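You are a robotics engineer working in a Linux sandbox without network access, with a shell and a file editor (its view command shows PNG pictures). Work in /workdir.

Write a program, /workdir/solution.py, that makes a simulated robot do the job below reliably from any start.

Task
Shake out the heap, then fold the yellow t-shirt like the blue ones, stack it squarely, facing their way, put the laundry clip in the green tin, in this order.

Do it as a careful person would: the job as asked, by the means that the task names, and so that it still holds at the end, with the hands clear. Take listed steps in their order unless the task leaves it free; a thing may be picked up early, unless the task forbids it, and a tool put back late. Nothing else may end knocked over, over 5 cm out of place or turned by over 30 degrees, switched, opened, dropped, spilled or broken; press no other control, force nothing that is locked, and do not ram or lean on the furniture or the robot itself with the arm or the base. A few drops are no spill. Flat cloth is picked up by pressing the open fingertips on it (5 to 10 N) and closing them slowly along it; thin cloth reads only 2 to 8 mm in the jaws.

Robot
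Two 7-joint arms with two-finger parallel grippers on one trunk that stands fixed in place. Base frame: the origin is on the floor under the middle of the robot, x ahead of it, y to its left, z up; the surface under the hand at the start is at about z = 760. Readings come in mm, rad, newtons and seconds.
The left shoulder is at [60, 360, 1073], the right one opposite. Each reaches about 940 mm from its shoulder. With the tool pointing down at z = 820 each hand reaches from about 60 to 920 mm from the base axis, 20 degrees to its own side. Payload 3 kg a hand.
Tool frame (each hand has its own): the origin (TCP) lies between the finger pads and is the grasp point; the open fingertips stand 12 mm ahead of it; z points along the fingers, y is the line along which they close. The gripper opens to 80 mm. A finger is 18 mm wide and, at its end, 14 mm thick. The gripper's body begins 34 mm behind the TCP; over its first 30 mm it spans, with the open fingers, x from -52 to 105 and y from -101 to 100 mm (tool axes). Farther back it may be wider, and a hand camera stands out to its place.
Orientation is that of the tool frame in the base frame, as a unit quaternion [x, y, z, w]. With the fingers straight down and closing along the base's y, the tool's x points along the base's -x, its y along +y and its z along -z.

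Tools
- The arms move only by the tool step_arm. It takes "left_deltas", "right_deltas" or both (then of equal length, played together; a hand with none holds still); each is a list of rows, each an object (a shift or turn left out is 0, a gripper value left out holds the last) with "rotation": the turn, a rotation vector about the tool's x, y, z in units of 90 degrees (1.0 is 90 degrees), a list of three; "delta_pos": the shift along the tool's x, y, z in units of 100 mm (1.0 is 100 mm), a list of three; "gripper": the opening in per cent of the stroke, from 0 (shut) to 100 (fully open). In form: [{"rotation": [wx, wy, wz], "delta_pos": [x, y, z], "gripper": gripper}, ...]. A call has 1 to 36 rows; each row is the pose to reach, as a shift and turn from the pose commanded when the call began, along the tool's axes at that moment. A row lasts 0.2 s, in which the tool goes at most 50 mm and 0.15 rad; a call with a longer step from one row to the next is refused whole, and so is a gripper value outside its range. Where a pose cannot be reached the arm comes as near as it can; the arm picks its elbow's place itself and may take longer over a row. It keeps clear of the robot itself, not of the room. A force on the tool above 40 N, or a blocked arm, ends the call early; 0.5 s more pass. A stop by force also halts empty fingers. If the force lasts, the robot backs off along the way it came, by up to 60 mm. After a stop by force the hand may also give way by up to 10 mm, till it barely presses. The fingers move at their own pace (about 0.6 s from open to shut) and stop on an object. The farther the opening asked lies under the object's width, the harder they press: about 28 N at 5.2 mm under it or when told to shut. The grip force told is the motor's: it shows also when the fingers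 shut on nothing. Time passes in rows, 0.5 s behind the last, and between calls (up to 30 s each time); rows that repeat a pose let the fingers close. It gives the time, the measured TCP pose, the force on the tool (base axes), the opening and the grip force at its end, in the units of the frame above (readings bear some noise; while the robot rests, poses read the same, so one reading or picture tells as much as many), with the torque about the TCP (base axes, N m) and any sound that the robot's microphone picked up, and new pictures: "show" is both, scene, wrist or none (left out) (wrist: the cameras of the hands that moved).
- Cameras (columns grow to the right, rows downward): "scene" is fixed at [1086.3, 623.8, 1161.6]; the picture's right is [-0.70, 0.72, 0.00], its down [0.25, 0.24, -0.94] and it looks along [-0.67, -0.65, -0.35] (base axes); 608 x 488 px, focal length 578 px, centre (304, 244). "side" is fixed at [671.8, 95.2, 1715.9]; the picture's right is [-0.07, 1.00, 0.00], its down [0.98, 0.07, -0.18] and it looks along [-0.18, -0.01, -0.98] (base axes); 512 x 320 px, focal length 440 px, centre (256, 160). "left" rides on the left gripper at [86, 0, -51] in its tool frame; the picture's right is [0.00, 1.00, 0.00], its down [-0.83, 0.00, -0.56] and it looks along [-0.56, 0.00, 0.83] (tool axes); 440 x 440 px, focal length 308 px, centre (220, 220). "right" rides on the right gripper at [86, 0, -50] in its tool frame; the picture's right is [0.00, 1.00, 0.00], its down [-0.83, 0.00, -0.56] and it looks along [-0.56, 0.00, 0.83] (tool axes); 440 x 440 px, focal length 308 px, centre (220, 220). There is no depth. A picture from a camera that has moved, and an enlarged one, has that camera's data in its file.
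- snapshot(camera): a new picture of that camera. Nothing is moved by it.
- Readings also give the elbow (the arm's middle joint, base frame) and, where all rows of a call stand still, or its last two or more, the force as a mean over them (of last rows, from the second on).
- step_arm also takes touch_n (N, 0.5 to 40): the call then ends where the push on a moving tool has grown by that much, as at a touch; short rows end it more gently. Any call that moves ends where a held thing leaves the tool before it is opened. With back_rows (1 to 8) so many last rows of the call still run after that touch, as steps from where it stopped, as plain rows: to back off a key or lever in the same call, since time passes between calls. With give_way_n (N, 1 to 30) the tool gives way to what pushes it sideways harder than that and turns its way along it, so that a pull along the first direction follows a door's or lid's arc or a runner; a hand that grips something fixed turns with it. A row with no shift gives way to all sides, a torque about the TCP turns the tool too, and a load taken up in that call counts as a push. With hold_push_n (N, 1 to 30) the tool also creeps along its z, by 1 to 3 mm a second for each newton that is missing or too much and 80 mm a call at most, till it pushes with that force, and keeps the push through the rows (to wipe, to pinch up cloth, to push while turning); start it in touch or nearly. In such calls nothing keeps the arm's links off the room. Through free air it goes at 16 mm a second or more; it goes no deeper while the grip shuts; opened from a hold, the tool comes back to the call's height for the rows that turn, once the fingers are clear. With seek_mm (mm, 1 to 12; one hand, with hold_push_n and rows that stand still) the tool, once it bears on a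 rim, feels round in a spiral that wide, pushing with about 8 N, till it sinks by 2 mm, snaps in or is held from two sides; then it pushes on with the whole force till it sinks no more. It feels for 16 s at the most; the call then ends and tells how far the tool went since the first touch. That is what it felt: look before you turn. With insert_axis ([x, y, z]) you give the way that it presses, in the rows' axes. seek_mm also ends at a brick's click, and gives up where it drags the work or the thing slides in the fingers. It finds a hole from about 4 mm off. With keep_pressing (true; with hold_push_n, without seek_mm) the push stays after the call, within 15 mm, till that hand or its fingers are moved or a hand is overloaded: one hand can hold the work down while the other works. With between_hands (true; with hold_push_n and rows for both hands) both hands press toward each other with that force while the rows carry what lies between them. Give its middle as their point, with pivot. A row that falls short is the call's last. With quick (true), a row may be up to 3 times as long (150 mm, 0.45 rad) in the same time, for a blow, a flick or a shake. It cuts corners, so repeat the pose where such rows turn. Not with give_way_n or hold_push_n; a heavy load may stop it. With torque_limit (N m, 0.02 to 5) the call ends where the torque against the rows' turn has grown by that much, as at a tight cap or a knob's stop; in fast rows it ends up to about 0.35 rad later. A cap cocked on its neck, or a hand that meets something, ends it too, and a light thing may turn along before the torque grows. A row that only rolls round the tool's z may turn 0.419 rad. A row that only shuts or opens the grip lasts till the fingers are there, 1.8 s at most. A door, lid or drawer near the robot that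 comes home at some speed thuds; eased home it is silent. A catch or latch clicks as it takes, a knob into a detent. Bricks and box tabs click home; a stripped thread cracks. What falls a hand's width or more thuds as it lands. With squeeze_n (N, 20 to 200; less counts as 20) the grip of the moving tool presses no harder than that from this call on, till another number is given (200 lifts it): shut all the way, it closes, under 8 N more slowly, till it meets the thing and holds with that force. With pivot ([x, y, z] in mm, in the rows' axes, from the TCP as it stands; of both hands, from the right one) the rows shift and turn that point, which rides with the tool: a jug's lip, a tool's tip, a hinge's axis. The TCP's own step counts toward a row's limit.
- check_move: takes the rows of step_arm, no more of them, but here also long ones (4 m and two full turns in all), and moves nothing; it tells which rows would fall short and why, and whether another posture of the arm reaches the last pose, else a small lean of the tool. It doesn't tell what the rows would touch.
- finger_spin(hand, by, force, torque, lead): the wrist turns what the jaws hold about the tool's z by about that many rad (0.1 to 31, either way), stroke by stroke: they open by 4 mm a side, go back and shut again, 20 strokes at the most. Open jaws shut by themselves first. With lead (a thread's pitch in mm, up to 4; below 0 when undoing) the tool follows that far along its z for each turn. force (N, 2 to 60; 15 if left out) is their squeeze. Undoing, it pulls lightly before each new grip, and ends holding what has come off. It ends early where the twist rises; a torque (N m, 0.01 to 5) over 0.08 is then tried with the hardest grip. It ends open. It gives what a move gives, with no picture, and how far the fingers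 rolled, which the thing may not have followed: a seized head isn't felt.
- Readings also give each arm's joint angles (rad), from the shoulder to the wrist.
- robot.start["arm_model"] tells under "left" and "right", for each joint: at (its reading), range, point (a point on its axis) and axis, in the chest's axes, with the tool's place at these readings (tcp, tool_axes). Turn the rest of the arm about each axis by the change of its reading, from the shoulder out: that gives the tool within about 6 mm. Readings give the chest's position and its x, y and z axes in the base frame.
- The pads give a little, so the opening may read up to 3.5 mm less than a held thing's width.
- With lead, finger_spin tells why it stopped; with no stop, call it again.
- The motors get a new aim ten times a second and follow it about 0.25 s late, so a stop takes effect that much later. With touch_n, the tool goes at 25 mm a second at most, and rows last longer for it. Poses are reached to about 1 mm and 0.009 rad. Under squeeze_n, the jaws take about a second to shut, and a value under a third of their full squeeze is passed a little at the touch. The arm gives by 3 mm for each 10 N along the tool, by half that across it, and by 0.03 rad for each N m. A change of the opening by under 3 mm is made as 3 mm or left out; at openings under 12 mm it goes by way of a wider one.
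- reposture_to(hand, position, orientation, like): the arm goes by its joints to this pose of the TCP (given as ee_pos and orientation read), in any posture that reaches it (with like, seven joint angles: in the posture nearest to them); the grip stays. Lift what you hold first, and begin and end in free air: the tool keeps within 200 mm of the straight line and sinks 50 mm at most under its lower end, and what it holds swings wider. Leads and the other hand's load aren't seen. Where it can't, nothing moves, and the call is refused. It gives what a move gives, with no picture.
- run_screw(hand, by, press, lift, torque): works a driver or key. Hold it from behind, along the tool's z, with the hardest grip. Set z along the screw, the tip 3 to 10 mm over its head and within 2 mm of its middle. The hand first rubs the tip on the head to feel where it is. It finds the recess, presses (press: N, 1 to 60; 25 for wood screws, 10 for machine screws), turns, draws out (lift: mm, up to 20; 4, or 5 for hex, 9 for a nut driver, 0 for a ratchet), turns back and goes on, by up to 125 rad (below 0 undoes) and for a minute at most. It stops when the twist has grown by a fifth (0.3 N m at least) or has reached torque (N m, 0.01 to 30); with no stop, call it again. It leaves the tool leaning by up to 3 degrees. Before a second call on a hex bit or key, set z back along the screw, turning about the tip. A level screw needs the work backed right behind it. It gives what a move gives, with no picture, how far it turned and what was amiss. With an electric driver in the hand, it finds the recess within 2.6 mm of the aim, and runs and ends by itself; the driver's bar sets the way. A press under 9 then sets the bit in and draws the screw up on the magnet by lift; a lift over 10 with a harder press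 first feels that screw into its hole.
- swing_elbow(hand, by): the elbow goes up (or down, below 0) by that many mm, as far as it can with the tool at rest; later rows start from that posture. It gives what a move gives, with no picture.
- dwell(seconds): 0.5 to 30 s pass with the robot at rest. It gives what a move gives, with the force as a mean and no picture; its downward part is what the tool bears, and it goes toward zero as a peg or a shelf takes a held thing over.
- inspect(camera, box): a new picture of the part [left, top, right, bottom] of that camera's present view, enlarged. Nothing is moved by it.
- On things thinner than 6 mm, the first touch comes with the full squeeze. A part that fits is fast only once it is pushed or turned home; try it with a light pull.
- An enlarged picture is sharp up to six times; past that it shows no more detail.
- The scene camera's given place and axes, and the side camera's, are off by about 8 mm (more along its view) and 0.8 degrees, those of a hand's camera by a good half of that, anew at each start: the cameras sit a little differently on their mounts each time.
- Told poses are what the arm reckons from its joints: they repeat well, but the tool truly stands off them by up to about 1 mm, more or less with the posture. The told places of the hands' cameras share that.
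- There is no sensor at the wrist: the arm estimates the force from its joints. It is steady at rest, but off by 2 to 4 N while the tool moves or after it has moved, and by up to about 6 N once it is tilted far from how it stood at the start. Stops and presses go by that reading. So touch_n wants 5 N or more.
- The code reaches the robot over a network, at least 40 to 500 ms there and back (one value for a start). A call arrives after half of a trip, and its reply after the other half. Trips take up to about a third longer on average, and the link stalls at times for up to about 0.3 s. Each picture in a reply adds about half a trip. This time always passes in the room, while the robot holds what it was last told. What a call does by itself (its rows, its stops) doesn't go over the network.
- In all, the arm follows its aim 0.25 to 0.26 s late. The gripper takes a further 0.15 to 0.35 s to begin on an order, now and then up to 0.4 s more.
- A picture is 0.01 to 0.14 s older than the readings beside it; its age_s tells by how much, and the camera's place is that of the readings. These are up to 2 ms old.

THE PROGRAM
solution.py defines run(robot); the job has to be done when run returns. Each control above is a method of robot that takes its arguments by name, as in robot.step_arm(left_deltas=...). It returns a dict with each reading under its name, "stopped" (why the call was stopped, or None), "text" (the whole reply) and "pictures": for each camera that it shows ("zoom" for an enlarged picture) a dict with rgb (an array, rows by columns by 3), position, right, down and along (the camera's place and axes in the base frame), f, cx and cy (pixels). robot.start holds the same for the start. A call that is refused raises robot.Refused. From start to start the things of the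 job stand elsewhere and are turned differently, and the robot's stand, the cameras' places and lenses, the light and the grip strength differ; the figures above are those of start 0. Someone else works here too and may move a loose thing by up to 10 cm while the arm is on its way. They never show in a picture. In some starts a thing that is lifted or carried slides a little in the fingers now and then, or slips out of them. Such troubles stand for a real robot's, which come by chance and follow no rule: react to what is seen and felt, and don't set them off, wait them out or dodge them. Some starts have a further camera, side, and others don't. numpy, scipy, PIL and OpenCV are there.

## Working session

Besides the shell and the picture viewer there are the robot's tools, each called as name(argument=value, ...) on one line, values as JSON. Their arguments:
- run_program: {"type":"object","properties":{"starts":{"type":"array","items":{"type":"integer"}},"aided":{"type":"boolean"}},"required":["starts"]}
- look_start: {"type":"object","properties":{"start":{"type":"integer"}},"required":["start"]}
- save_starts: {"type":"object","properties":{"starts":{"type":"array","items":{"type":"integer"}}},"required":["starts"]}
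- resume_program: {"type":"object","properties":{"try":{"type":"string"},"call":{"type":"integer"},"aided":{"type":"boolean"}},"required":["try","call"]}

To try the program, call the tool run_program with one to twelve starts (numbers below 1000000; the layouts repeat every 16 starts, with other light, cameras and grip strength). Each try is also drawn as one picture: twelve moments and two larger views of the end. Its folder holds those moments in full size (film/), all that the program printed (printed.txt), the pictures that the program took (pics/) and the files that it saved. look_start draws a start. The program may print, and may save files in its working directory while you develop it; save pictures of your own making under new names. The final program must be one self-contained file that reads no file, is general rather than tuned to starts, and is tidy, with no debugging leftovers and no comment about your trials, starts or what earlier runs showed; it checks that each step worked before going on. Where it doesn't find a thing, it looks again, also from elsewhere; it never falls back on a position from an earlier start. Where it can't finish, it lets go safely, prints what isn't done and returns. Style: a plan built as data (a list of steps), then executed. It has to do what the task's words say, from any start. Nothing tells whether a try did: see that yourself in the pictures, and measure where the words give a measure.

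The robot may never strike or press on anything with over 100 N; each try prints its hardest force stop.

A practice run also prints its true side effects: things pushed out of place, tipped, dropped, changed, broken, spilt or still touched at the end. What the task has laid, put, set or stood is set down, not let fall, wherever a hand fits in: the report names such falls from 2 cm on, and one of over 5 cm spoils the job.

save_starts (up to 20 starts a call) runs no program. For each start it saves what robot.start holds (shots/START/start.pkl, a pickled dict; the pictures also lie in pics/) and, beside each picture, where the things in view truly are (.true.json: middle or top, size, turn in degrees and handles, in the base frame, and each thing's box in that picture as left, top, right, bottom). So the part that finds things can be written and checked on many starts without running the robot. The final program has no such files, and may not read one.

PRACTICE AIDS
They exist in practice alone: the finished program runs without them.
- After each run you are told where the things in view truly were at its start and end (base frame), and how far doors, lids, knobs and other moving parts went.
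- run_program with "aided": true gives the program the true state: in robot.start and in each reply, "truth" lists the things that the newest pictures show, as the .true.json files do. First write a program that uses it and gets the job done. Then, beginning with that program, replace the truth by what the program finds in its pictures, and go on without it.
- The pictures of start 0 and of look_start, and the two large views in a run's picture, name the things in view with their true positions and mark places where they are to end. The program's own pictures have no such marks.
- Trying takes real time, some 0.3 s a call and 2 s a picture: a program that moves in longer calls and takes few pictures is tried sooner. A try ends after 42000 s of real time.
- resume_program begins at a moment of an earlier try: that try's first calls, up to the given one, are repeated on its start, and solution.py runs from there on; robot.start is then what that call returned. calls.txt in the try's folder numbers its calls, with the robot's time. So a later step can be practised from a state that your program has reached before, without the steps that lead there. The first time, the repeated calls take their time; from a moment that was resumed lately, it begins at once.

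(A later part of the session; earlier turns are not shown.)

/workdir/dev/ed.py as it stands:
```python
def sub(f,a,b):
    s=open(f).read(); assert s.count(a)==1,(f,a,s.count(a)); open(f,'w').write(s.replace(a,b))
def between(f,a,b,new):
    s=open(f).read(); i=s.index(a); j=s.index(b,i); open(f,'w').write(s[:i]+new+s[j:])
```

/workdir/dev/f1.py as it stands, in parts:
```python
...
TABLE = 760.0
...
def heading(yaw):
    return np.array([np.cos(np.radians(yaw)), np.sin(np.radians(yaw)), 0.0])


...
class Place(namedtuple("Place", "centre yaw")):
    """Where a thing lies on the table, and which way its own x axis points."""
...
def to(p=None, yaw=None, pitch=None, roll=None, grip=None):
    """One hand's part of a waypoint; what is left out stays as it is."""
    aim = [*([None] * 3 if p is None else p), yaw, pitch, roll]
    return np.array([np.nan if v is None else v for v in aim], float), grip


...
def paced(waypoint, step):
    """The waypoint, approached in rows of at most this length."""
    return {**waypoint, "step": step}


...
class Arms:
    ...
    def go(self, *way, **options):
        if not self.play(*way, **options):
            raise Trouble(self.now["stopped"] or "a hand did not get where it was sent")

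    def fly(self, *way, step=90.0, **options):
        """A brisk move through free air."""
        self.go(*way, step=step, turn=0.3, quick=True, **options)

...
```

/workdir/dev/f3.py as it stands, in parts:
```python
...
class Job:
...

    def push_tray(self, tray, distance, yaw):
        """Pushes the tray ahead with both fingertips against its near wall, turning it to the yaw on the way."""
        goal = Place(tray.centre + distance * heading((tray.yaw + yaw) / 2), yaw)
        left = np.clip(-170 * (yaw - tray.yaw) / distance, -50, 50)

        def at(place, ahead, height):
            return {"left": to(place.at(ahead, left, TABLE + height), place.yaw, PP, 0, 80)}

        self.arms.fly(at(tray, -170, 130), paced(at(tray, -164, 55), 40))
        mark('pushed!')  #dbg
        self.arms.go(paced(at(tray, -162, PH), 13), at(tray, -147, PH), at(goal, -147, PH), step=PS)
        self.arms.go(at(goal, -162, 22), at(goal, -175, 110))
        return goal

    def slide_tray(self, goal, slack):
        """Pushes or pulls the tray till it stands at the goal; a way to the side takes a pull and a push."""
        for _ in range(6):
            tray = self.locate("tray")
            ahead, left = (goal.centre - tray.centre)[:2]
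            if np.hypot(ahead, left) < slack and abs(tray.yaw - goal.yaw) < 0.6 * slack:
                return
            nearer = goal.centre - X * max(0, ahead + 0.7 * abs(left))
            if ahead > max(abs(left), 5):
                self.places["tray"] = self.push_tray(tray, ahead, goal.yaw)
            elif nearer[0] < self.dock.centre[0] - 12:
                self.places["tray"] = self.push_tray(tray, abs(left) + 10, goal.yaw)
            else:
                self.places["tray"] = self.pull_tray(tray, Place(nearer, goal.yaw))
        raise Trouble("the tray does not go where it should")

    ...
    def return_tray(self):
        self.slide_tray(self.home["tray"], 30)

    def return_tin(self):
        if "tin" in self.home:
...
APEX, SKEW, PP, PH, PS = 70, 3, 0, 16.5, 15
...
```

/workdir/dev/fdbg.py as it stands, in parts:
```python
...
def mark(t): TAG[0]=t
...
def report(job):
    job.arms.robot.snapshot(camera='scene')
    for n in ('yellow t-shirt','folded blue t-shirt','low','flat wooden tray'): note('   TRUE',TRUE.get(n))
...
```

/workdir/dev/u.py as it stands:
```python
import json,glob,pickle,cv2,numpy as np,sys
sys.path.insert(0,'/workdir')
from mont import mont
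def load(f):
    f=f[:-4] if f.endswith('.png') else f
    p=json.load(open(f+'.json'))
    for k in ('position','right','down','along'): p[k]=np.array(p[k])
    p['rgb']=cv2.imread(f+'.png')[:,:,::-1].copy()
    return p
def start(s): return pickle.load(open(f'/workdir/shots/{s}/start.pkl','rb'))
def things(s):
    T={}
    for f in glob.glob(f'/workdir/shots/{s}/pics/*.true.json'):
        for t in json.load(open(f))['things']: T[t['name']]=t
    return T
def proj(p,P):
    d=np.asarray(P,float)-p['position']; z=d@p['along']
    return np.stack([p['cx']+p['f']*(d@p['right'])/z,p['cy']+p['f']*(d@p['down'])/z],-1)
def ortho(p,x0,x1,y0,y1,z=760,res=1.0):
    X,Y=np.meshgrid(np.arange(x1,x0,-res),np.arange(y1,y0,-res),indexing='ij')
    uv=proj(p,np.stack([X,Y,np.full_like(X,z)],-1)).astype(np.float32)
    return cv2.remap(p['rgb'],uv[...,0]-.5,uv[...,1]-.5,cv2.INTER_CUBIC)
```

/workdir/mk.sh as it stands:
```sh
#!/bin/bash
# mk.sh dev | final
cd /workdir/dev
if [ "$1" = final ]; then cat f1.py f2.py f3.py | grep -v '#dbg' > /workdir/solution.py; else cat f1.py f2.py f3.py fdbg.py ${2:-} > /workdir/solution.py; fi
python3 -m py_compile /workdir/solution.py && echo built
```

```bash
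cd /workdir; cat dev/f3.py | tail -n +421
```

```text
        note('half', shirt, fold)  #dbg
        along = {"left": 150, "right": min(fold + 24, 8)}
        self.pinch({hand: Place(shirt.at(along[hand], -PACKET_HALF_WIDTH), shirt.yaw - 90 - 90 * SIDE[hand])
                    for hand in HANDS}, 60, 10, pitch=(15, 8), thick=6)
        span = along["left"] - along["right"]
        ahead = (sum(along.values()) - COLLAR_TIP - fold) / 2 - 10
        start = level(shirt.at(80), 1165)

        def over(left, height, tilt=(12, -42), skew=0):
            return pair(pile.at(ahead, left, PILE_TOP + height), span, 90 - pile.yaw - skew, (10, 24), tilt)

        def turning(k):
            return pair(start + k * (pile.at(ahead, -50, 1165) - start), span, (90 - pile.yaw) * k,
                        (15 - 5 * k, 15 + 9 * k), np.array([12, -42]) * min(1, 1.5 * k))

        mark('hang')  #dbg
        arms.go(arms.shifted(40 * Z), turning(0))
        self.shake((0, 0, -40), 1)
        mark('turned!')  #dbg
        arms.go(*[turning(k) for k in (0.25, 0.5, 0.75, 1)], PAUSE, step=35)
        self.check_hold()
        mark('apex!')  #dbg
        arms.go(over(APEX - 98, 320), over(APEX - 23, 235), over(APEX, 190), step=30)
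        mark('laid!')  #dbg
        arms.go(over(-48, 60, (5, -35), SKEW), paced(over(-66, 28, (0, -30), SKEW), 15), step=30)
        mark('released!')  #dbg
        arms.go(self.let_go(30), paced(over(-82, 50, (0, -30), SKEW), 14), over(-100, 130, (0, -30), SKEW))
        self.part()
        self.shirt = pile.centre[:2]
        self.check_stack()

    def check_stack(self):
        pile = self.places["pile"]
        cloth = Cloth([self.view_pile()], pile.centre, PILE_TOP + 14, self.edge)
        low, high = np.percentile(pile.local(cloth.points), [0.5, 99.5], axis=0)
        note('stack', low, high, len(cloth.points) * CELL ** 2)  #dbg
        report(self)  #dbg

    def clear_pile(self):
        """Takes a shirt that lies badly on the pile off it again."""
        pile = self.places["tray"]
        if not pile.covers(self.shirt, TRAY_SIZE):
            return
        cloth = self.view_shirt(HANDS, PILE_TOP + 14)
        hold = cloth.hold_near(pile.at(60, -60)[:2], 90, 60, 20)
        self.arms.fly({"left": to(pile.at(0, 330, 1080)), "right": to(hold.at(0, 0, PILE_TOP + 90), hold.yaw, 10, 0, 60)})
        self.arms.go(*[{"right": to(grip=grip)} for grip in (60, 60, 0)], hold_push_n=7)
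        self.check_hold(["right"])
        self.lay_down(["right"])

    def lay_down(self, holding):
        """Lowers the shirt into a heap on the free table."""
        arms = self.arms
        arms.play({hand: to(level(aim, max(aim[2], 1200))) for hand, aim in arms.aim.items()})
        middle, span = (self.lane, 170) if len(holding) == 2 else (self.lane - 165 * SIDE[holding[0]], 330)
        low = pair([750, middle, TABLE + 70], span)
        arms.play(pair([685, middle, 1200], span), {hand: low[hand] for hand in holding})
        arms.play(self.let_go(), self.clear())
        self.shirt = np.array([690, self.lane])

    def recover(self):
        """Lays down what the hands hold, opens them a little and takes them up."""
        arms = self.arms
        holding = [hand for hand in HANDS if 0.8 < arms.opening(hand) < 14 and arms.aim[hand][2] > TABLE + 60]
        if holding:
            self.lay_down(holding)
        arms.play({hand: to(grip=max(30, arms.opening(hand))) for hand in HANDS}, self.clear())


APEX, SKEW, PP, PH, PS = 70, 3, 0, 16.5, 15
Step = namedtuple("Step", "name action tries back_to else_to", defaults=(3, None, None))

PLAN = [
    Step("find the things", Job.survey),
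    Step("make room for the tray", Job.make_room, else_to="set the clip aside"),
    Step("set the clip aside", Job.set_clip_aside, else_to="clear the pile"),
    Step("clear the pile", Job.clear_pile, else_to="slide the pile back"),
    Step("make room for the shirt", Job.widen_lane, else_to="slide the pile back"),
    Step("shake out the heap", Job.shake_out, 5, else_to="slide the pile back"),
    Step("spread the shirt face up", Job.spread, 5, "shake out the heap", "slide the pile back"),
    Step("fold the shirt across", Job.fold_across, 3, "shake out the heap", "slide the pile back"),
    Step("bring the pile near", Job.fetch_tray, 2, else_to="slide the pile back"),
    Step("fold the shirt onto the pile", Job.fold_onto_pile, 2, "clear the pile", "slide the pile back"),
    Step("slide the pile back", Job.return_tray, 2, else_to="put the tin back"),
    Step("put the tin back", Job.return_tin, else_to="put the clip in the tin"),
    Step("put the clip in the tin", Job.stow_clip),
]


def run(robot):
    """Carries out the plan. A step that fails is tried again from back_to; one that is given up leads to else_to."""
    job = Job(robot)
    setup(job)  #dbg
    names = [step.name for step in PLAN]
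    failures = dict.fromkeys(names, 0)
    index = 0
    while index < len(PLAN):
        step = PLAN[index]
        note('STEP', step.name)  #dbg
        try:
            step.action(job)
            index += 1
        except (Trouble, robot.Refused) as trouble:
            note('TROUBLE', trouble)  #dbg
            job.recover()
            failures[step.name] += 1
            if failures[step.name] < step.tries:
                index = names.index(step.back_to or step.name)
            else:
                onward = names.index(step.else_to) if step.else_to else len(PLAN)
                print(f"Not done: {', '.join(names[index:onward])} ({trouble})")
                index = onward
```

```bash
cd /workdir; cat dev/f2.py; cat dev/fdbg.py; cat dev/ed.py
```

```text
# ---------------------------------------------------------------- seeing

CELL = 2.0
TRAY_SIZE = (270, 240, 9)
PILE_SIZE = (229, 189, 46)
BASKET_SIZE = (220, 270, 60)
TIN_SIZE = (120, 80, 30)
CLIP_SIZE = (80, 22, 16)
FARTHEST_PINCH = 815

# The shirt's own frame has its origin in the big pad of the paw print and its x axis toward the collar.
COLLAR_TIP = 203
BODY_HALF_WIDTH = 158
PAW = [(0, 0, 23), (25, 40, 9), (48, 14, 9), (48, -14, 9), (25, -40, 9)]

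COLOURS = {
    "yellow": lambda red, yellow: (yellow - red > 0.42) & (red > 0.03),
    "pale yellow": lambda red, yellow: yellow - red > 0.3,
    "blue": lambda red, yellow: (red < 0.0) & (yellow < 0.04),
    "green": lambda red, yellow: (red < 0.0) & (yellow > 0.08),
    "red": lambda red, yellow: (red > 0.5) & (red - yellow > 0.25),
}


def tones(picture):
    """The logs of red over green, of green over blue, and of green."""
    r, g, b = np.moveaxis(np.log(cv2.GaussianBlur(picture["rgb"].astype(np.float32), (0, 0), 0.8) + 2.0), -1, 0)
    return r - g, g - b, g


def patches(mask, least=0):
    """The connected parts of a mask, the largest first."""
    labels, count = ndimage.label(mask)
    areas = np.bincount(labels.ravel())[1:]
    return [labels == k + 1 for k in np.argsort(-areas) if areas[k] >= least]


def coloured(picture, colour):
    return ndimage.binary_opening(COLOURS[colour](*tones(picture)[:2]), np.ones((2, 2)))


def shirt_in(picture):
    """The largest patch of yellow cloth, with its print filled in."""
    found = patches(ndimage.binary_opening(coloured(picture, "yellow"), np.ones((3, 3))), 200)
    return ndimage.binary_fill_holes(found[0]) if found else np.zeros(picture["rgb"].shape[:2], bool)


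def shows_print(picture):
    """Whether there is a round brown spot with cloth all round it."""
    red, yellow, green = tones(picture)
    cloth = yellow - red > 0.36
    for spot in patches(ndimage.binary_opening((yellow - red < 0.26) & (red > 0.3), iterations=2), 150):
        ring = ndimage.binary_dilation(spot, iterations=10) & ~ndimage.binary_dilation(spot, iterations=6)
        if cloth[ring].mean() > 0.9 and np.median(green[spot]) < np.median(green[ring]) - 0.3:
            return True
    return False


class Map:
    """A top view of part of the table: rows run along x, columns along y."""

    def __init__(self, centre, half_x, half_y):
        self.corner = np.array([centre[0] - half_x, centre[1] - half_y], float)
        steps = [np.arange(0, 2 * half, CELL) for half in (half_x, half_y)]
        self.xy = self.corner + np.stack(np.meshgrid(*steps, indexing="ij"), -1)

    def pixels(self, picture, z):
        ray = np.dstack([self.xy, np.full(self.xy.shape[:2], z)]) - picture["position"]
        depth = np.maximum(ray @ picture["along"], 1.0)
        return [(picture[centre] - 0.5 + picture["f"] * (ray @ picture[axis]) / depth).astype(np.float32)
                for centre, axis in (("cx", "right"), ("cy", "down"))]

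    def lay(self, picture, image, z):
        """An image from the picture's camera, as it would lie on the plane at height z; 0 out of view."""
        return cv2.remap(image.astype(np.float32), *self.pixels(picture, z), cv2.INTER_LINEAR)

    def seen(self, picture, z):
        return self.lay(picture, np.ones(picture["rgb"].shape[:2]), z) > 0.99

    def at(self, values, points):
        cells = np.rint((np.asarray(points)[..., :2] - self.corner) / CELL).astype(int)
        return values[tuple(np.moveaxis(np.clip(cells, 0, np.array(values.shape) - 1), -1, 0))]

    def fit(self, values, pattern, yaws, near, within):
        """The place where a pattern matches the values best, and the mean value that it finds there."""
        weights = pattern.weights
        far = np.linalg.norm(self.xy - np.asarray(near)[:2], axis=2) > within
        best = (-np.inf, None)
        for yaw in yaws:
            turn = cv2.getRotationMatrix2D((len(weights) // 2,) * 2, float(yaw), 1.0)
            kernel = cv2.warpAffine(weights, turn, weights.shape)
            match = cv2.filter2D(values.astype(np.float32), -1, kernel, borderType=cv2.BORDER_CONSTANT)
            match[far] = -np.inf
            cell = np.unravel_index(np.argmax(match), match.shape)
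            if match[cell] > best[0]:
                best = (float(match[cell]), Place(level(self.xy[cell]), float(yaw)))
        return best[1], best[0] / np.abs(weights).sum()


class Pattern:
    """Weights that are positive just inside an outline and negative just outside it."""

    def __init__(self, radius):
        steps = np.arange(-int(radius / CELL), int(radius / CELL) + 1) * CELL
        self.xy = np.stack(np.meshgrid(steps, steps, indexing="ij"), -1)
        self.weights = np.zeros(self.xy.shape[:2], np.float32)

    def edges(self, corners, width, weight=1.0):
        """Adds a line through corners that run clockwise round the thing, seen from above."""
        for a, b in zip(np.array(corners, float), np.array(corners[1:], float)):
            way = unit(b - a)
            along, inward = (self.xy - a) @ way, (self.xy - a) @ [way[1], -way[0]]
            band = (along >= 0) & (along < np.linalg.norm(b - a))
            self.weights += weight * band * np.clip(inward / CELL, -1, 1) * np.clip(1.5 - 1.5 * np.abs(inward) / width, 0, 1)
        return self

    def spots(self, spots, weight):
        """Adds round holes (x, y, radius), each of the same weight."""
        for x, y, radius in spots:
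            distance = np.linalg.norm(self.xy - [x, y], axis=2)
            hole, ring = distance < radius - 2, np.abs(distance - radius - 5) < 3
            self.weights += weight * (ring / ring.sum() - hole / hole.sum())
        return self


def rectangle(size, width):
    x, y = size[0] / 2, size[1] / 2
    return Pattern(np.hypot(x, y) + 2 * width).edges([(x, y), (x, -y), (-x, -y), (-x, y), (x, y)], width)


def find_coloured(picture, near, colour, size, slack):
    """A patch of this colour and of about this size, with its x axis along its length."""
    area = Map(near, 260, 330)
    top = TABLE + size[2]
    seen = ndimage.binary_erosion(area.seen(picture, top), iterations=2)
    mask = ndimage.binary_closing(area.lay(picture, coloured(picture, colour), top) > 0.5, iterations=3)
    for patch in patches(mask, 0.3 * size[0] * size[1] / CELL ** 2):
        centre, sides, angle = cv2.minAreaRect(area.xy[patch].astype(np.float32))
        if seen[patch].all() and np.abs(np.sort(sides)[::-1] - size[:2]).max() < slack:
            return Place(level(centre), nearest(angle + 90 * (sides[1] > sides[0]), -45))
    return None


def find_clip(picture, near):
    return find_coloured(picture, near, "red", CLIP_SIZE, 22)


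def find_tin(picture, near):
    return find_coloured(picture, near, "green", TIN_SIZE, 28)


def find_pile(picture, near):
    return find_coloured(picture, near, "blue", PILE_SIZE, 50)


def find_tray(picture, near, table_edge):
    """The tray is of a warmer brown than the table; the shirts on it count as part of it."""
    red, yellow, _ = tones(picture)
    area = Map(near, 300, 300)
    top = TABLE + TRAY_SIZE[2]
    on_table = area.seen(picture, top) & (area.xy[..., 0] > table_edge + 2)
    blue = area.lay(picture, ndimage.binary_dilation(coloured(picture, "blue"), iterations=3), top) > 0.5
    open_view = on_table & (area.lay(picture, shirt_in(picture), top) < 0.5)
    warmth = area.lay(picture, red + yellow, top)
    warmth = np.clip((warmth - np.percentile(warmth[open_view & ~blue], 35)) / 0.2 - 1, -1, 1)
    values = np.where(blue, 1, warmth) * open_view
    place, score = area.fit(values, rectangle(TRAY_SIZE, 8), np.arange(-40, 41, 4), near, 130)
    place, score = area.fit(values, rectangle(TRAY_SIZE, 8), place.yaw + np.arange(-3, 3.1, 0.75), place.centre, 20)
    note('tray score',round(score,2))  #dbg
    return place if score > 0.25 else None


def find_basket(picture, near):
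    """The basket's rim is brighter and warmer than what lies round it."""
    area = Map(near, 260, 330)
    top = TABLE + BASKET_SIZE[2]
    image = sum(tones(picture))
    values = area.lay(picture, image - np.median(image), top)
    place, score = area.fit(values, rectangle(BASKET_SIZE, 7), np.arange(-14, 15, 2), near, 150)
    note('basket score',round(score,3))  #dbg
    return place if score > 0.04 else None


def find_table_edge(picture):
    """The x of the table's front edge, where the warm brown of the floor ends."""
    area = Map(picture["position"] + 104 * X, 100, 200)
    red, yellow, _ = tones(picture)
    profile = np.median(area.lay(picture, red + yellow, TABLE), axis=1)
    drop = profile[:-4] - profile[4:]
    return float(area.xy[2 + np.argmax(drop), 0, 0]) if drop.max() > 0.08 else None


def hangs_across(pictures, start, end):
    """Whether sloping cloth, which looks paler than flat cloth, covers a line on the table."""
    area = Map(start, 20, apart(start, end) + 20)
    cloth = np.max([area.lay(p, coloured(p, "pale yellow"), TABLE + 4) for p in pictures], axis=0) > 0.5
    return area.at(cloth, np.linspace(start, end, 40)).mean() > 0.75


class Cloth:
    """The shirt on the plane at height z, where all the pictures agree on it."""

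    def __init__(self, pictures, centre, z, table_edge):
        self.map = area = Map(centre, 300, 340)
        views = [np.where(area.seen(p, z), area.lay(p, shirt_in(p), z), np.nan) for p in pictures]
        self.mask = np.fmin.reduce(views) > 0.5
        self.points = area.xy[self.mask]
        if len(self.points) < 2000:
            raise Trouble("the shirt is not in view")
        self.on_table = area.xy[..., 0] > table_edge + 4
        plain = np.mean([area.lay(p, coloured(p, "yellow"), z) for p in pictures], axis=0) * self.mask
        self.values = (2 * plain - 1) * self.on_table

    def share(self, start, end):
        """How much of a line lies on the cloth."""
        return self.map.at(self.mask, np.linspace(start, end, 40)).mean()

    def extent(self, start, way):
        """How far the cloth goes on from a point."""
        steps = np.arange(0, 330, CELL)
        return float(steps[np.argmin(self.map.at(self.mask, start + steps[:, None] * way))])

    def tips(self):
        """The two points that lie farthest apart across the table, by hand."""
        way = heading(max(range(50, 131, 5), key=lambda yaw: np.ptp(self.points @ heading(yaw)[:2])))[:2]
        return {hand: self.points[np.argmax(self.points @ way * SIDE[hand])] for hand in HANDS}

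    def hold_near(self, tip, yaw, gap, margin):
        """The place nearest to a tip, turned by about this yaw, where both fingers land well on the cloth."""
        inside = ndimage.distance_transform_edt(self.mask & self.on_table) * CELL
        spots = self.map.xy[(inside > 0) & (self.map.xy[..., 0] < FARTHEST_PINCH)]
        if not len(spots):
            raise Trouble("the shirt is out of reach")
        options = []
        for turn in range(-40, 41, 10):
            finger = heading(yaw + turn + 90)[:2] * (gap / 2 + 7)
            room = np.minimum(self.map.at(inside, spots + finger), self.map.at(inside, spots - finger))
            cost = np.linalg.norm(spots - tip, axis=1) + 6 * np.maximum(0, margin - room) + 0.15 * abs(turn)
            cost[~(self.map.at(self.on_table, spots + finger) & self.map.at(self.on_table, spots - finger))] = np.inf
            options.append((cost.min(), Place(level(spots[np.argmin(cost)]), yaw + turn)))
        return min(options, key=lambda option: option[0])[1]

    def hem(self):
        """The middle of a straight near edge as wide as the body, with x into the cloth, and its length."""
        yaw = 0.0
        near = self.points[self.points[:, 0] < self.points[:, 0].min() + 130]
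        for _ in range(2):
            left, right = (level(near[np.argmax(near @ heading(yaw + 135 * side)[:2])]) for side in (1, -1))
            yaw = bearing(left - right) - 90
        hem, half = Place((left + right) / 2, yaw), apart(left, right) / 2
        straight = self.share(hem.at(22, half - 20), hem.at(22, 20 - half)) > 0.9 and \
            self.share(hem.at(-28, half), hem.at(-28, -half)) < 0.1
        note('hem',hem,half*2,straight)  #dbg
        return (hem, 2 * half) if straight and 120 < half < 180 and abs(yaw) < 35 else None

    def face(self, yaws, least):
        """The shirt's own frame, if the print shows and the collar points about one of these ways."""
        paw = Pattern(70).spots(PAW, 1.0)
        place, score = self.map.fit(self.values, paw, [yaw + turn for yaw in yaws for turn in range(-30, 31, 5)],
                                    self.points.mean(0), 220)
        note('paw',place,round(score,2))  #dbg
        if score < least:
            return None
        body = Pattern(265).spots(PAW, 200.0)
        body.edges([(-190, BODY_HALF_WIDTH), (10, BODY_HALF_WIDTH)], 14)
        body.edges([(10, -BODY_HALF_WIDTH), (-190, -BODY_HALF_WIDTH)], 14)
        place = self.map.fit(self.values, body, place.yaw + np.arange(-5, 5.1), place.centre, 5)[0]
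        collar = self.collar(place)
        return place if collar is None else Place(place.centre, nearest(bearing(collar - place.centre), place.yaw))

    def collar(self, shirt):
        """The middle between the two points of the collar, if they stand out."""
        ahead, left = shirt.local(self.points).T
        tips = [self.points[np.argmax(ahead - 0.1 * np.abs(left - v) - 1000 * (np.abs(left - v) > 24))] for v in (50, -50)]
        middle = level(np.mean(tips, axis=0))
        fits = abs(apart(*tips) - 102) < 16 and abs(apart(middle, shirt.centre) - COLLAR_TIP) < 20
        note('collar',middle,apart(*tips),apart(middle, shirt.centre),fits)  #dbg
        return middle if fits else None


import time, sys
T0=time.time(); TAG=['']; TRUE={}
def note(*a):
    with open('log.txt','a') as f, np.printoptions(precision=1,suppress=True): print(*a,file=f)
def mark(t): TAG[0]=t
def learn(now):
    for t in now.get('truth') or []:
        TRUE['low' if t['name']=='folded blue t-shirt' and t['centre'][2]<790 else t['name']]=t
def log(b,tag):
    learn(b.now); I=lambda v:[int(round(x)) for x in v]; n=b.now
    note('%-9s t=%.1f real=%.0f'%(tag,n['time'],time.time()-T0),'L',I(b.position('left')),b.opening('left'),I(n['left_ft_force']),'R',I(b.position('right')),b.opening('right'),I(n['right_ft_force']), (n['stopped'] or '')[:110])
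    t=[t for t in n.get('truth') or [] if t['name']=='yellow t-shirt']
    note('      own %s neck %s open %s top %s'%([I(c) for c in t[0]['own_corners']],I(t[0]['neck']),t[0]['lies_open'],t[0]['top_z']) if t and 'own_corners' in t[0] else '      -')
    note('      j',[round(x,1) for x in n['left_joint angles']],[round(x,1) for x in n['right_joint angles']])
    for l in n['text'].split('\n'):
        if 'reach' in l or 'short' in l or 'sound' in l or 'left the' in l: note('      !',l[:200])
_play=Arms.play
def play_logged(self,*a,**k):
    tag=TAG[0]; TAG[0]=''
    if tag.endswith('!'): k['show']='both'; tag=tag[:-1]
    if not tag:
        f=sys._getframe(1)
        while f.f_code.co_name in('go','fly'): f=f.f_back
        tag='.'+f.f_code.co_name
    r=_play(self,*a,**k); log(self,tag+('' if r else ' FAIL')); return r
Arms.play=play_logged
def compare(job,name,place):
    t=TRUE.get({'pile':'folded blue t-shirt','clip':'laundry clip','tin':'green tin','tray':'flat wooden tray','basket':'shallow wicker basket'}[name])
    note('   seen',name,place.centre[:2],'%.1f'%place.yaw,*(('err',(place.centre-t['centre'])[:2],'%.1f'%nearest(place.yaw-t['yaw'],0,90)) if t else ()))
def report(job):
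    job.arms.robot.snapshot(camera='scene')
    for n in ('yellow t-shirt','folded blue t-shirt','low','flat wooden tray'): note('   TRUE',TRUE.get(n))
def setup(job):
    global APEX,SKEW,PRESS
    learn(job.arms.now); s=job.arms.now
    k=int(s['left_ee_pos'][0]*10)+int(s['right_ee_pos'][0]*10); job.k=k
    APEX=(55,78)[k%2]; SKEW=(0,5)[k//2%2]; note('var',APEX,SKEW)
def sub(f,a,b):
    s=open(f).read(); assert s.count(a)==1,(f,a,s.count(a)); open(f,'w').write(s.replace(a,b))
def between(f,a,b,new):
    s=open(f).read(); i=s.index(a); j=s.index(b,i); open(f,'w').write(s[:i]+new+s[j:])
```

```bash
cd /workdir; cat dev/x2.py; ls; ls dev; cat dev/v.py; cat dev/lg.py; cat dev/tl.py
```

```text
def setup(job):
    learn(job.arms.now); s=job.arms.now
    job.k=int(s['left_ee_pos'][0]*10)+int(s['right_ee_pos'][0]*10)
def push2(self,tray,distance,yaw,mode):
    goal = Place(tray.centre + distance * heading((tray.yaw + yaw) / 2), yaw)
    left = np.clip(-170 * (yaw - tray.yaw) / distance, -35, 35); arms=self.arms
    pp={'pile':26,'touch':4,'narrow':4,'steep':13}[mode]
    def at(place, ahead, height): return {"left": to(place.at(ahead, left, TABLE + height), place.yaw, pp, 0, 60 if mode=='narrow' else 80)}
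    if mode=='pile':
        arms.fly(at(tray,-180,130),paced(at(tray,-156,66),40))
        mark('pushed!'); arms.go(paced(at(tray,-143,32),18),at(tray,-121,28),at(tray,-115,24),at(goal,-109,24),step=15)
        arms.go(at(goal,-121,32),at(goal,-160,110))
    else:
        arms.fly(at(tray, -170, 130), paced(at(tray, -164, 55), 40))
        arms.go(at(tray,-162,16.5),step=13)
        mark('pushed!')
        ok=arms.play(at(tray, -148, 16.5), at(goal, -148, 16.5), step=15,**({'touch_n':14} if mode=='touch' else {}))
        if not ok: note('TEXT',arms.now['text'][:900].replace('\n',' | ')); raise Trouble(arms.now['stopped'])
        arms.go(at(goal, -162, 22), at(goal, -175, 110))
    return goal
def cycles(self):
    V=['pile','touch','pile','steep','pile']
    for i in range(10):
        m=V[i%5]
        t=self.locate('tray')
        if t.centre[0]>760: self.places['tray']=self.pull_tray(t,Place(np.array([715,275,0.]),4)); t=self.locate('tray')
        try: g=push2(self,t,130,t.yaw+(-10,6)[i%2],m); self.places['tray']=g; r='ok'
        except Trouble as e: r=str(e)[11:90]; self.recover(); g=None
        t2=self.locate('tray'); note('RES',m,r,'moved %.0f'%apart(t.centre,t2.centre),g and (t2.centre-g.centre)[:2],g and round(t2.yaw-g.yaw))
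PLAN=PLAN[:3]+[Step('cycles',cycles,1)]
__pycache__
dev
mk.sh
mont.py
pics
runs
shots
show.py
solution.py
start0
base.py
dbg.py
e1.py
e10.py
e11.py
e12.py
e2.py
e3.py
e4.py
e5.py
e6.py
e7.py
e8.py
e9.py
ed.py
f1.py
f2.py
f3.py
f3_017.py
fake.py
fake2.py
fdbg.py
geo.py
lg.py
t1.py
t10.py
t11.py
t12.py
t13.py
t2.py
t3.py
t4.py
t5.py
t6.py
t7.py
t8.py
t9.py
tl.py
u.py
v.py
vis.py
x1.py
x2.py
# v.py run starts tag[:index] kind cols : montage of the pictures taken at the logged tag
from u import *
from t3 import parse
def groups(run):
    G={}
    for f in sorted(glob.glob(run+'/pics/*.json')):
        if 'true' not in f: G.setdefault(int(f.split('/')[-1][:3]),{})[f[:-5].split('_')[-1]]=f[:-5]
    return G
def tcp(f):
    p=json.load(open(f+'.json')); d,a=np.array(p['down']),np.array(p['along'])
    return np.array(p['position'])-86*(-.826*d-.564*a)+51*(-.564*d+.826*a)
def shots(run):
    P=parse(run); out=[]; k=0
    for n,g in sorted(groups(run).items()):
        cs=[c for c in g if c in('left','right')]
        if n==0 or not cs: continue
        E=[max(np.linalg.norm(tcp(g[c])-d[c[0].upper()]) for c in cs) for d in P]
        c=[j for j in range(k,len(P)) if E[j]<4.5]
        if not c: continue
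        j=c[0]
        if j+1<len(P) and E[j+1]<4.5 and P[j+1]['tag'].startswith(('shaken','pinched')): j+=1
        out.append((P[j],g)); k=j+1
    return out
def top(g,d,box,z=764,res=1.3,marks=True):
    x0,x1,y0,y1=box; ims=[]; cs=[c for c in ('left','right') if c in g]
    for c in cs: ims.append(ortho(load(g[c]),x0,x1,y0,y1,z,res))
    im=ims[0].copy()
    if len(ims)>1:
        w=int((y1-(d['L'][1]+d['R'][1])/2)/res); im[:,w:]=ims[1][:,w:]*(np.median(ims[0])/max(np.median(ims[1]),1))**0
    im=np.clip(im*1.35,0,255).astype(np.uint8)
    for x in range(int(np.ceil(x0/100)*100),int(x1),100): r=int((x1-x)/res); cv2.line(im,(0,r),(8,r),(255,255,255)); cv2.putText(im,str(x),(8,r+4),0,.35,(0,255,255))
    for y in range(int(np.ceil(y0/100)*100),int(y1),100): c=int((y1-y)/res); cv2.line(im,(c,0),(c,8),(255,255,255)); cv2.putText(im,str(y),(c-8,18),0,.35,(0,255,255))
    if marks and 'own' in d:
        for n,q in zip(('H1','H2','S1','S2','N'),d['own']+[d['neck']]):
            u,v=int((y1-q[1])/res),int((x1-q[0])/res); cv2.circle(im,(u,v),2,(0,255,255),-1); cv2.putText(im,n,(u+3,v),0,.4,(255,255,255))
    return im
if __name__=='__main__':
    run,tags,kind,cols=sys.argv[1],sys.argv[2].split(','),sys.argv[3],int(sys.argv[4]); ims=[]
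    res=float(sys.argv[5]) if len(sys.argv)>5 else 1.4
    for r in sorted(glob.glob(f'/workdir/runs/{run}_start*'),key=lambda r:int(r.split('start')[1])):
        if len(sys.argv)>6 and r.split('start')[1] not in sys.argv[6].split(','): continue
        S=shots(r)
        for t in tags:
            t,_,i=t.partition(':'); L=[s for s in S if s[0]['tag'].replace(' FAIL','')==t]
            if i: L=L[int(i):][:1]
            for d,g in L:
                y=(d['L'][1]+d['R'][1])/2
                if kind=='top': im=top(g,d,(520,930,y-280,y+280),res=res)
                elif kind in g: im=np.clip(load(g[kind])['rgb']*1.2,0,255).astype(np.uint8); im=cv2.resize(im,None,fx=1/res,fy=1/res,interpolation=cv2.INTER_AREA)
                else: continue
                cv2.putText(im,f"{r.split('start')[1]} {t} {d['t']:.0f}",(40,im.shape[0]-6),0,.55,(255,60,60),2); ims.append(im)
    mont(ims,cols,'/workdir/pics/a.png'); print(len(ims))
# lg.py run start t0 t1 [own] : compact log
import sys,re
run,s,t0,t1=sys.argv[1],sys.argv[2],float(sys.argv[3]),float(sys.argv[4]); own='own' in sys.argv
t=0; last=''
for l in open(f'/workdir/runs/{run}_start{s}/log.txt'):
    m=re.search(r' t=([\d.]+)',l)
    if m: t=float(m.group(1))
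    if not t0<=t<=t1: continue
    l=l.rstrip()
    if l.startswith('      own'):
        if not own or l==last: continue
        last=l
    if l.startswith('      j') and 'j' not in sys.argv[5:]: continue
    if l=='      -' or 'score' in l or 'TRUE' in l: continue
    l=re.sub(r'real=\d+ ','',l); l=re.sub(r'Place\(centre=array\(\[(.*?), +0\. *\]\), yaw=(-?\d+)\.?\d*\)',r'(\1 @\2)',l); l=l.replace(', ',',').replace('  ',' ')
    print(l[:170])
import sys,re
run=sys.argv[1]
for s in sys.argv[2:]:
    print('==',s); out=[]
    for l in open(f'/workdir/runs/{run}_start{s}/log.txt'):
        m=re.match(r'\s+seen (tray|pile) \[ *([-\d.]+) +([-\d.]+) *\] ([-\d.]+) err \[ *([-\d.]+) +([-\d.]+) *\] ([-\d.]+)',l)
        if m: out.append('%s(%.0f,%.0f,%.0f|e %.0f,%.0f,%.0f)'%(m.group(1)[0].upper(),*map(float,m.groups()[1:]))); continue
        m=re.match(r'(hooked|slid|pushed|\.p\w+_tray FAIL)( FAIL)?\s+t=([\d.]+).*? L (\[.*?\]) \S+ (\[.*?\]).*?(row \d+|$)',l.rstrip())
        if m: out.append(' '.join(x.replace(' ','') for x in m.groups() if x)); continue
        if l.startswith('STEP') and ('pile' in l or 'shirt' in l): out.append('\n  #')
        if l.startswith('low'): out.append(l.strip())
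    print(re.sub(r'(\n  # )+','\n  # ',' '.join(out)+' '))
```

```bash
cd /workdir/dev; python3 - <<'E'
from ed import *
between('f3.py','    def push_tray','    def slide_tray','''    def push_tray(self, tray, distance, yaw):
        """Pushes the tray ahead with both fingertips against the lowest shirt, turning it to the yaw on the way."""
        goal = Place(tray.centre + distance * heading((tray.yaw + yaw) / 2), yaw)
        left = np.clip(-170 * (yaw - tray.yaw) / distance, -35, 35)

        def at(place, ahead, height):
            return {"left": to(place.at(ahead, left, TABLE + height), place.yaw, 26, 0, 80)}

        self.arms.fly(at(tray, -180, 130), paced(at(tray, -156, 66), 40))
        mark('pushed!')  #dbg
        self.arms.go(paced(at(tray, -143, 32), 18), at(tray, -121, 28), at(tray, -115, 24), at(goal, -109, 24), step=15)
        self.arms.go(at(goal, -121, 32), at(goal, -160, 110))
        return goal

''')
sub('f3.py','APEX, SKEW, PP, PH, PS = 70, 3, 0, 16.5, 15','APEX, SKEW = 70, 3')
sub('f3.py','''        self.slide_tray(self.home["tray"], 30)

    def return_tin''','''        home = self.home["tray"]
        self.slide_tray(Place(home.centre - 10 * X, home.yaw), 24)
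        report(self)  #dbg

    def return_tin''')
sub('f3.py','Job.fetch_tray, 2, else_to','Job.fetch_tray, else_to')
sub('f3.py','Job.return_tray, 2, else_to','Job.return_tray, else_to')
E
cd ..; ./mk.sh dev; cd dev; python3 fake2.py 0 3 2>&1 | tail -20
```

```text
built
  HIT bring the pile near left body pile [636. 251. 784.] by -2
  HIT fold the shirt onto the pile right finger pile [561. 172. 834.] by -1
  HIT slide the pile back left finger pile [545. 231. 815.] by 6
  HIT slide the pile back left body pile [576. 236. 788.] by -2
  HIT slide the pile back left finger tray [582. 237. 784.] by -1
  HIT slide the pile back left cam pile [637. 246. 784.] by 15
Not done: slide the pile back (the tray does not go where it should)
  HIT put the tin back left finger pile [619. 337. 784.] by 34
  HIT put the clip in the tin left finger pile [624. 306. 783.] by 35
0 calls 165 time 330
  HIT bring the pile near left finger pile [757. 350. 789.] by 25
  HIT bring the pile near left finger tray [638. 282. 784.] by -2
  HIT bring the pile near left body pile [638. 282. 784.] by -2
  HIT fold the shirt onto the pile right finger pile [562. 195. 834.] by -1
  HIT slide the pile back left finger pile [541. 280. 815.] by 6
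  HIT slide the pile back left body pile [571. 285. 788.] by -2
  HIT slide the pile back left finger tray [577. 286. 784.] by -1
  HIT slide the pile back left cam pile [632. 298. 784.] by 15
Not done: slide the pile back (the tray does not go where it should)
3 calls 160 time 315
```

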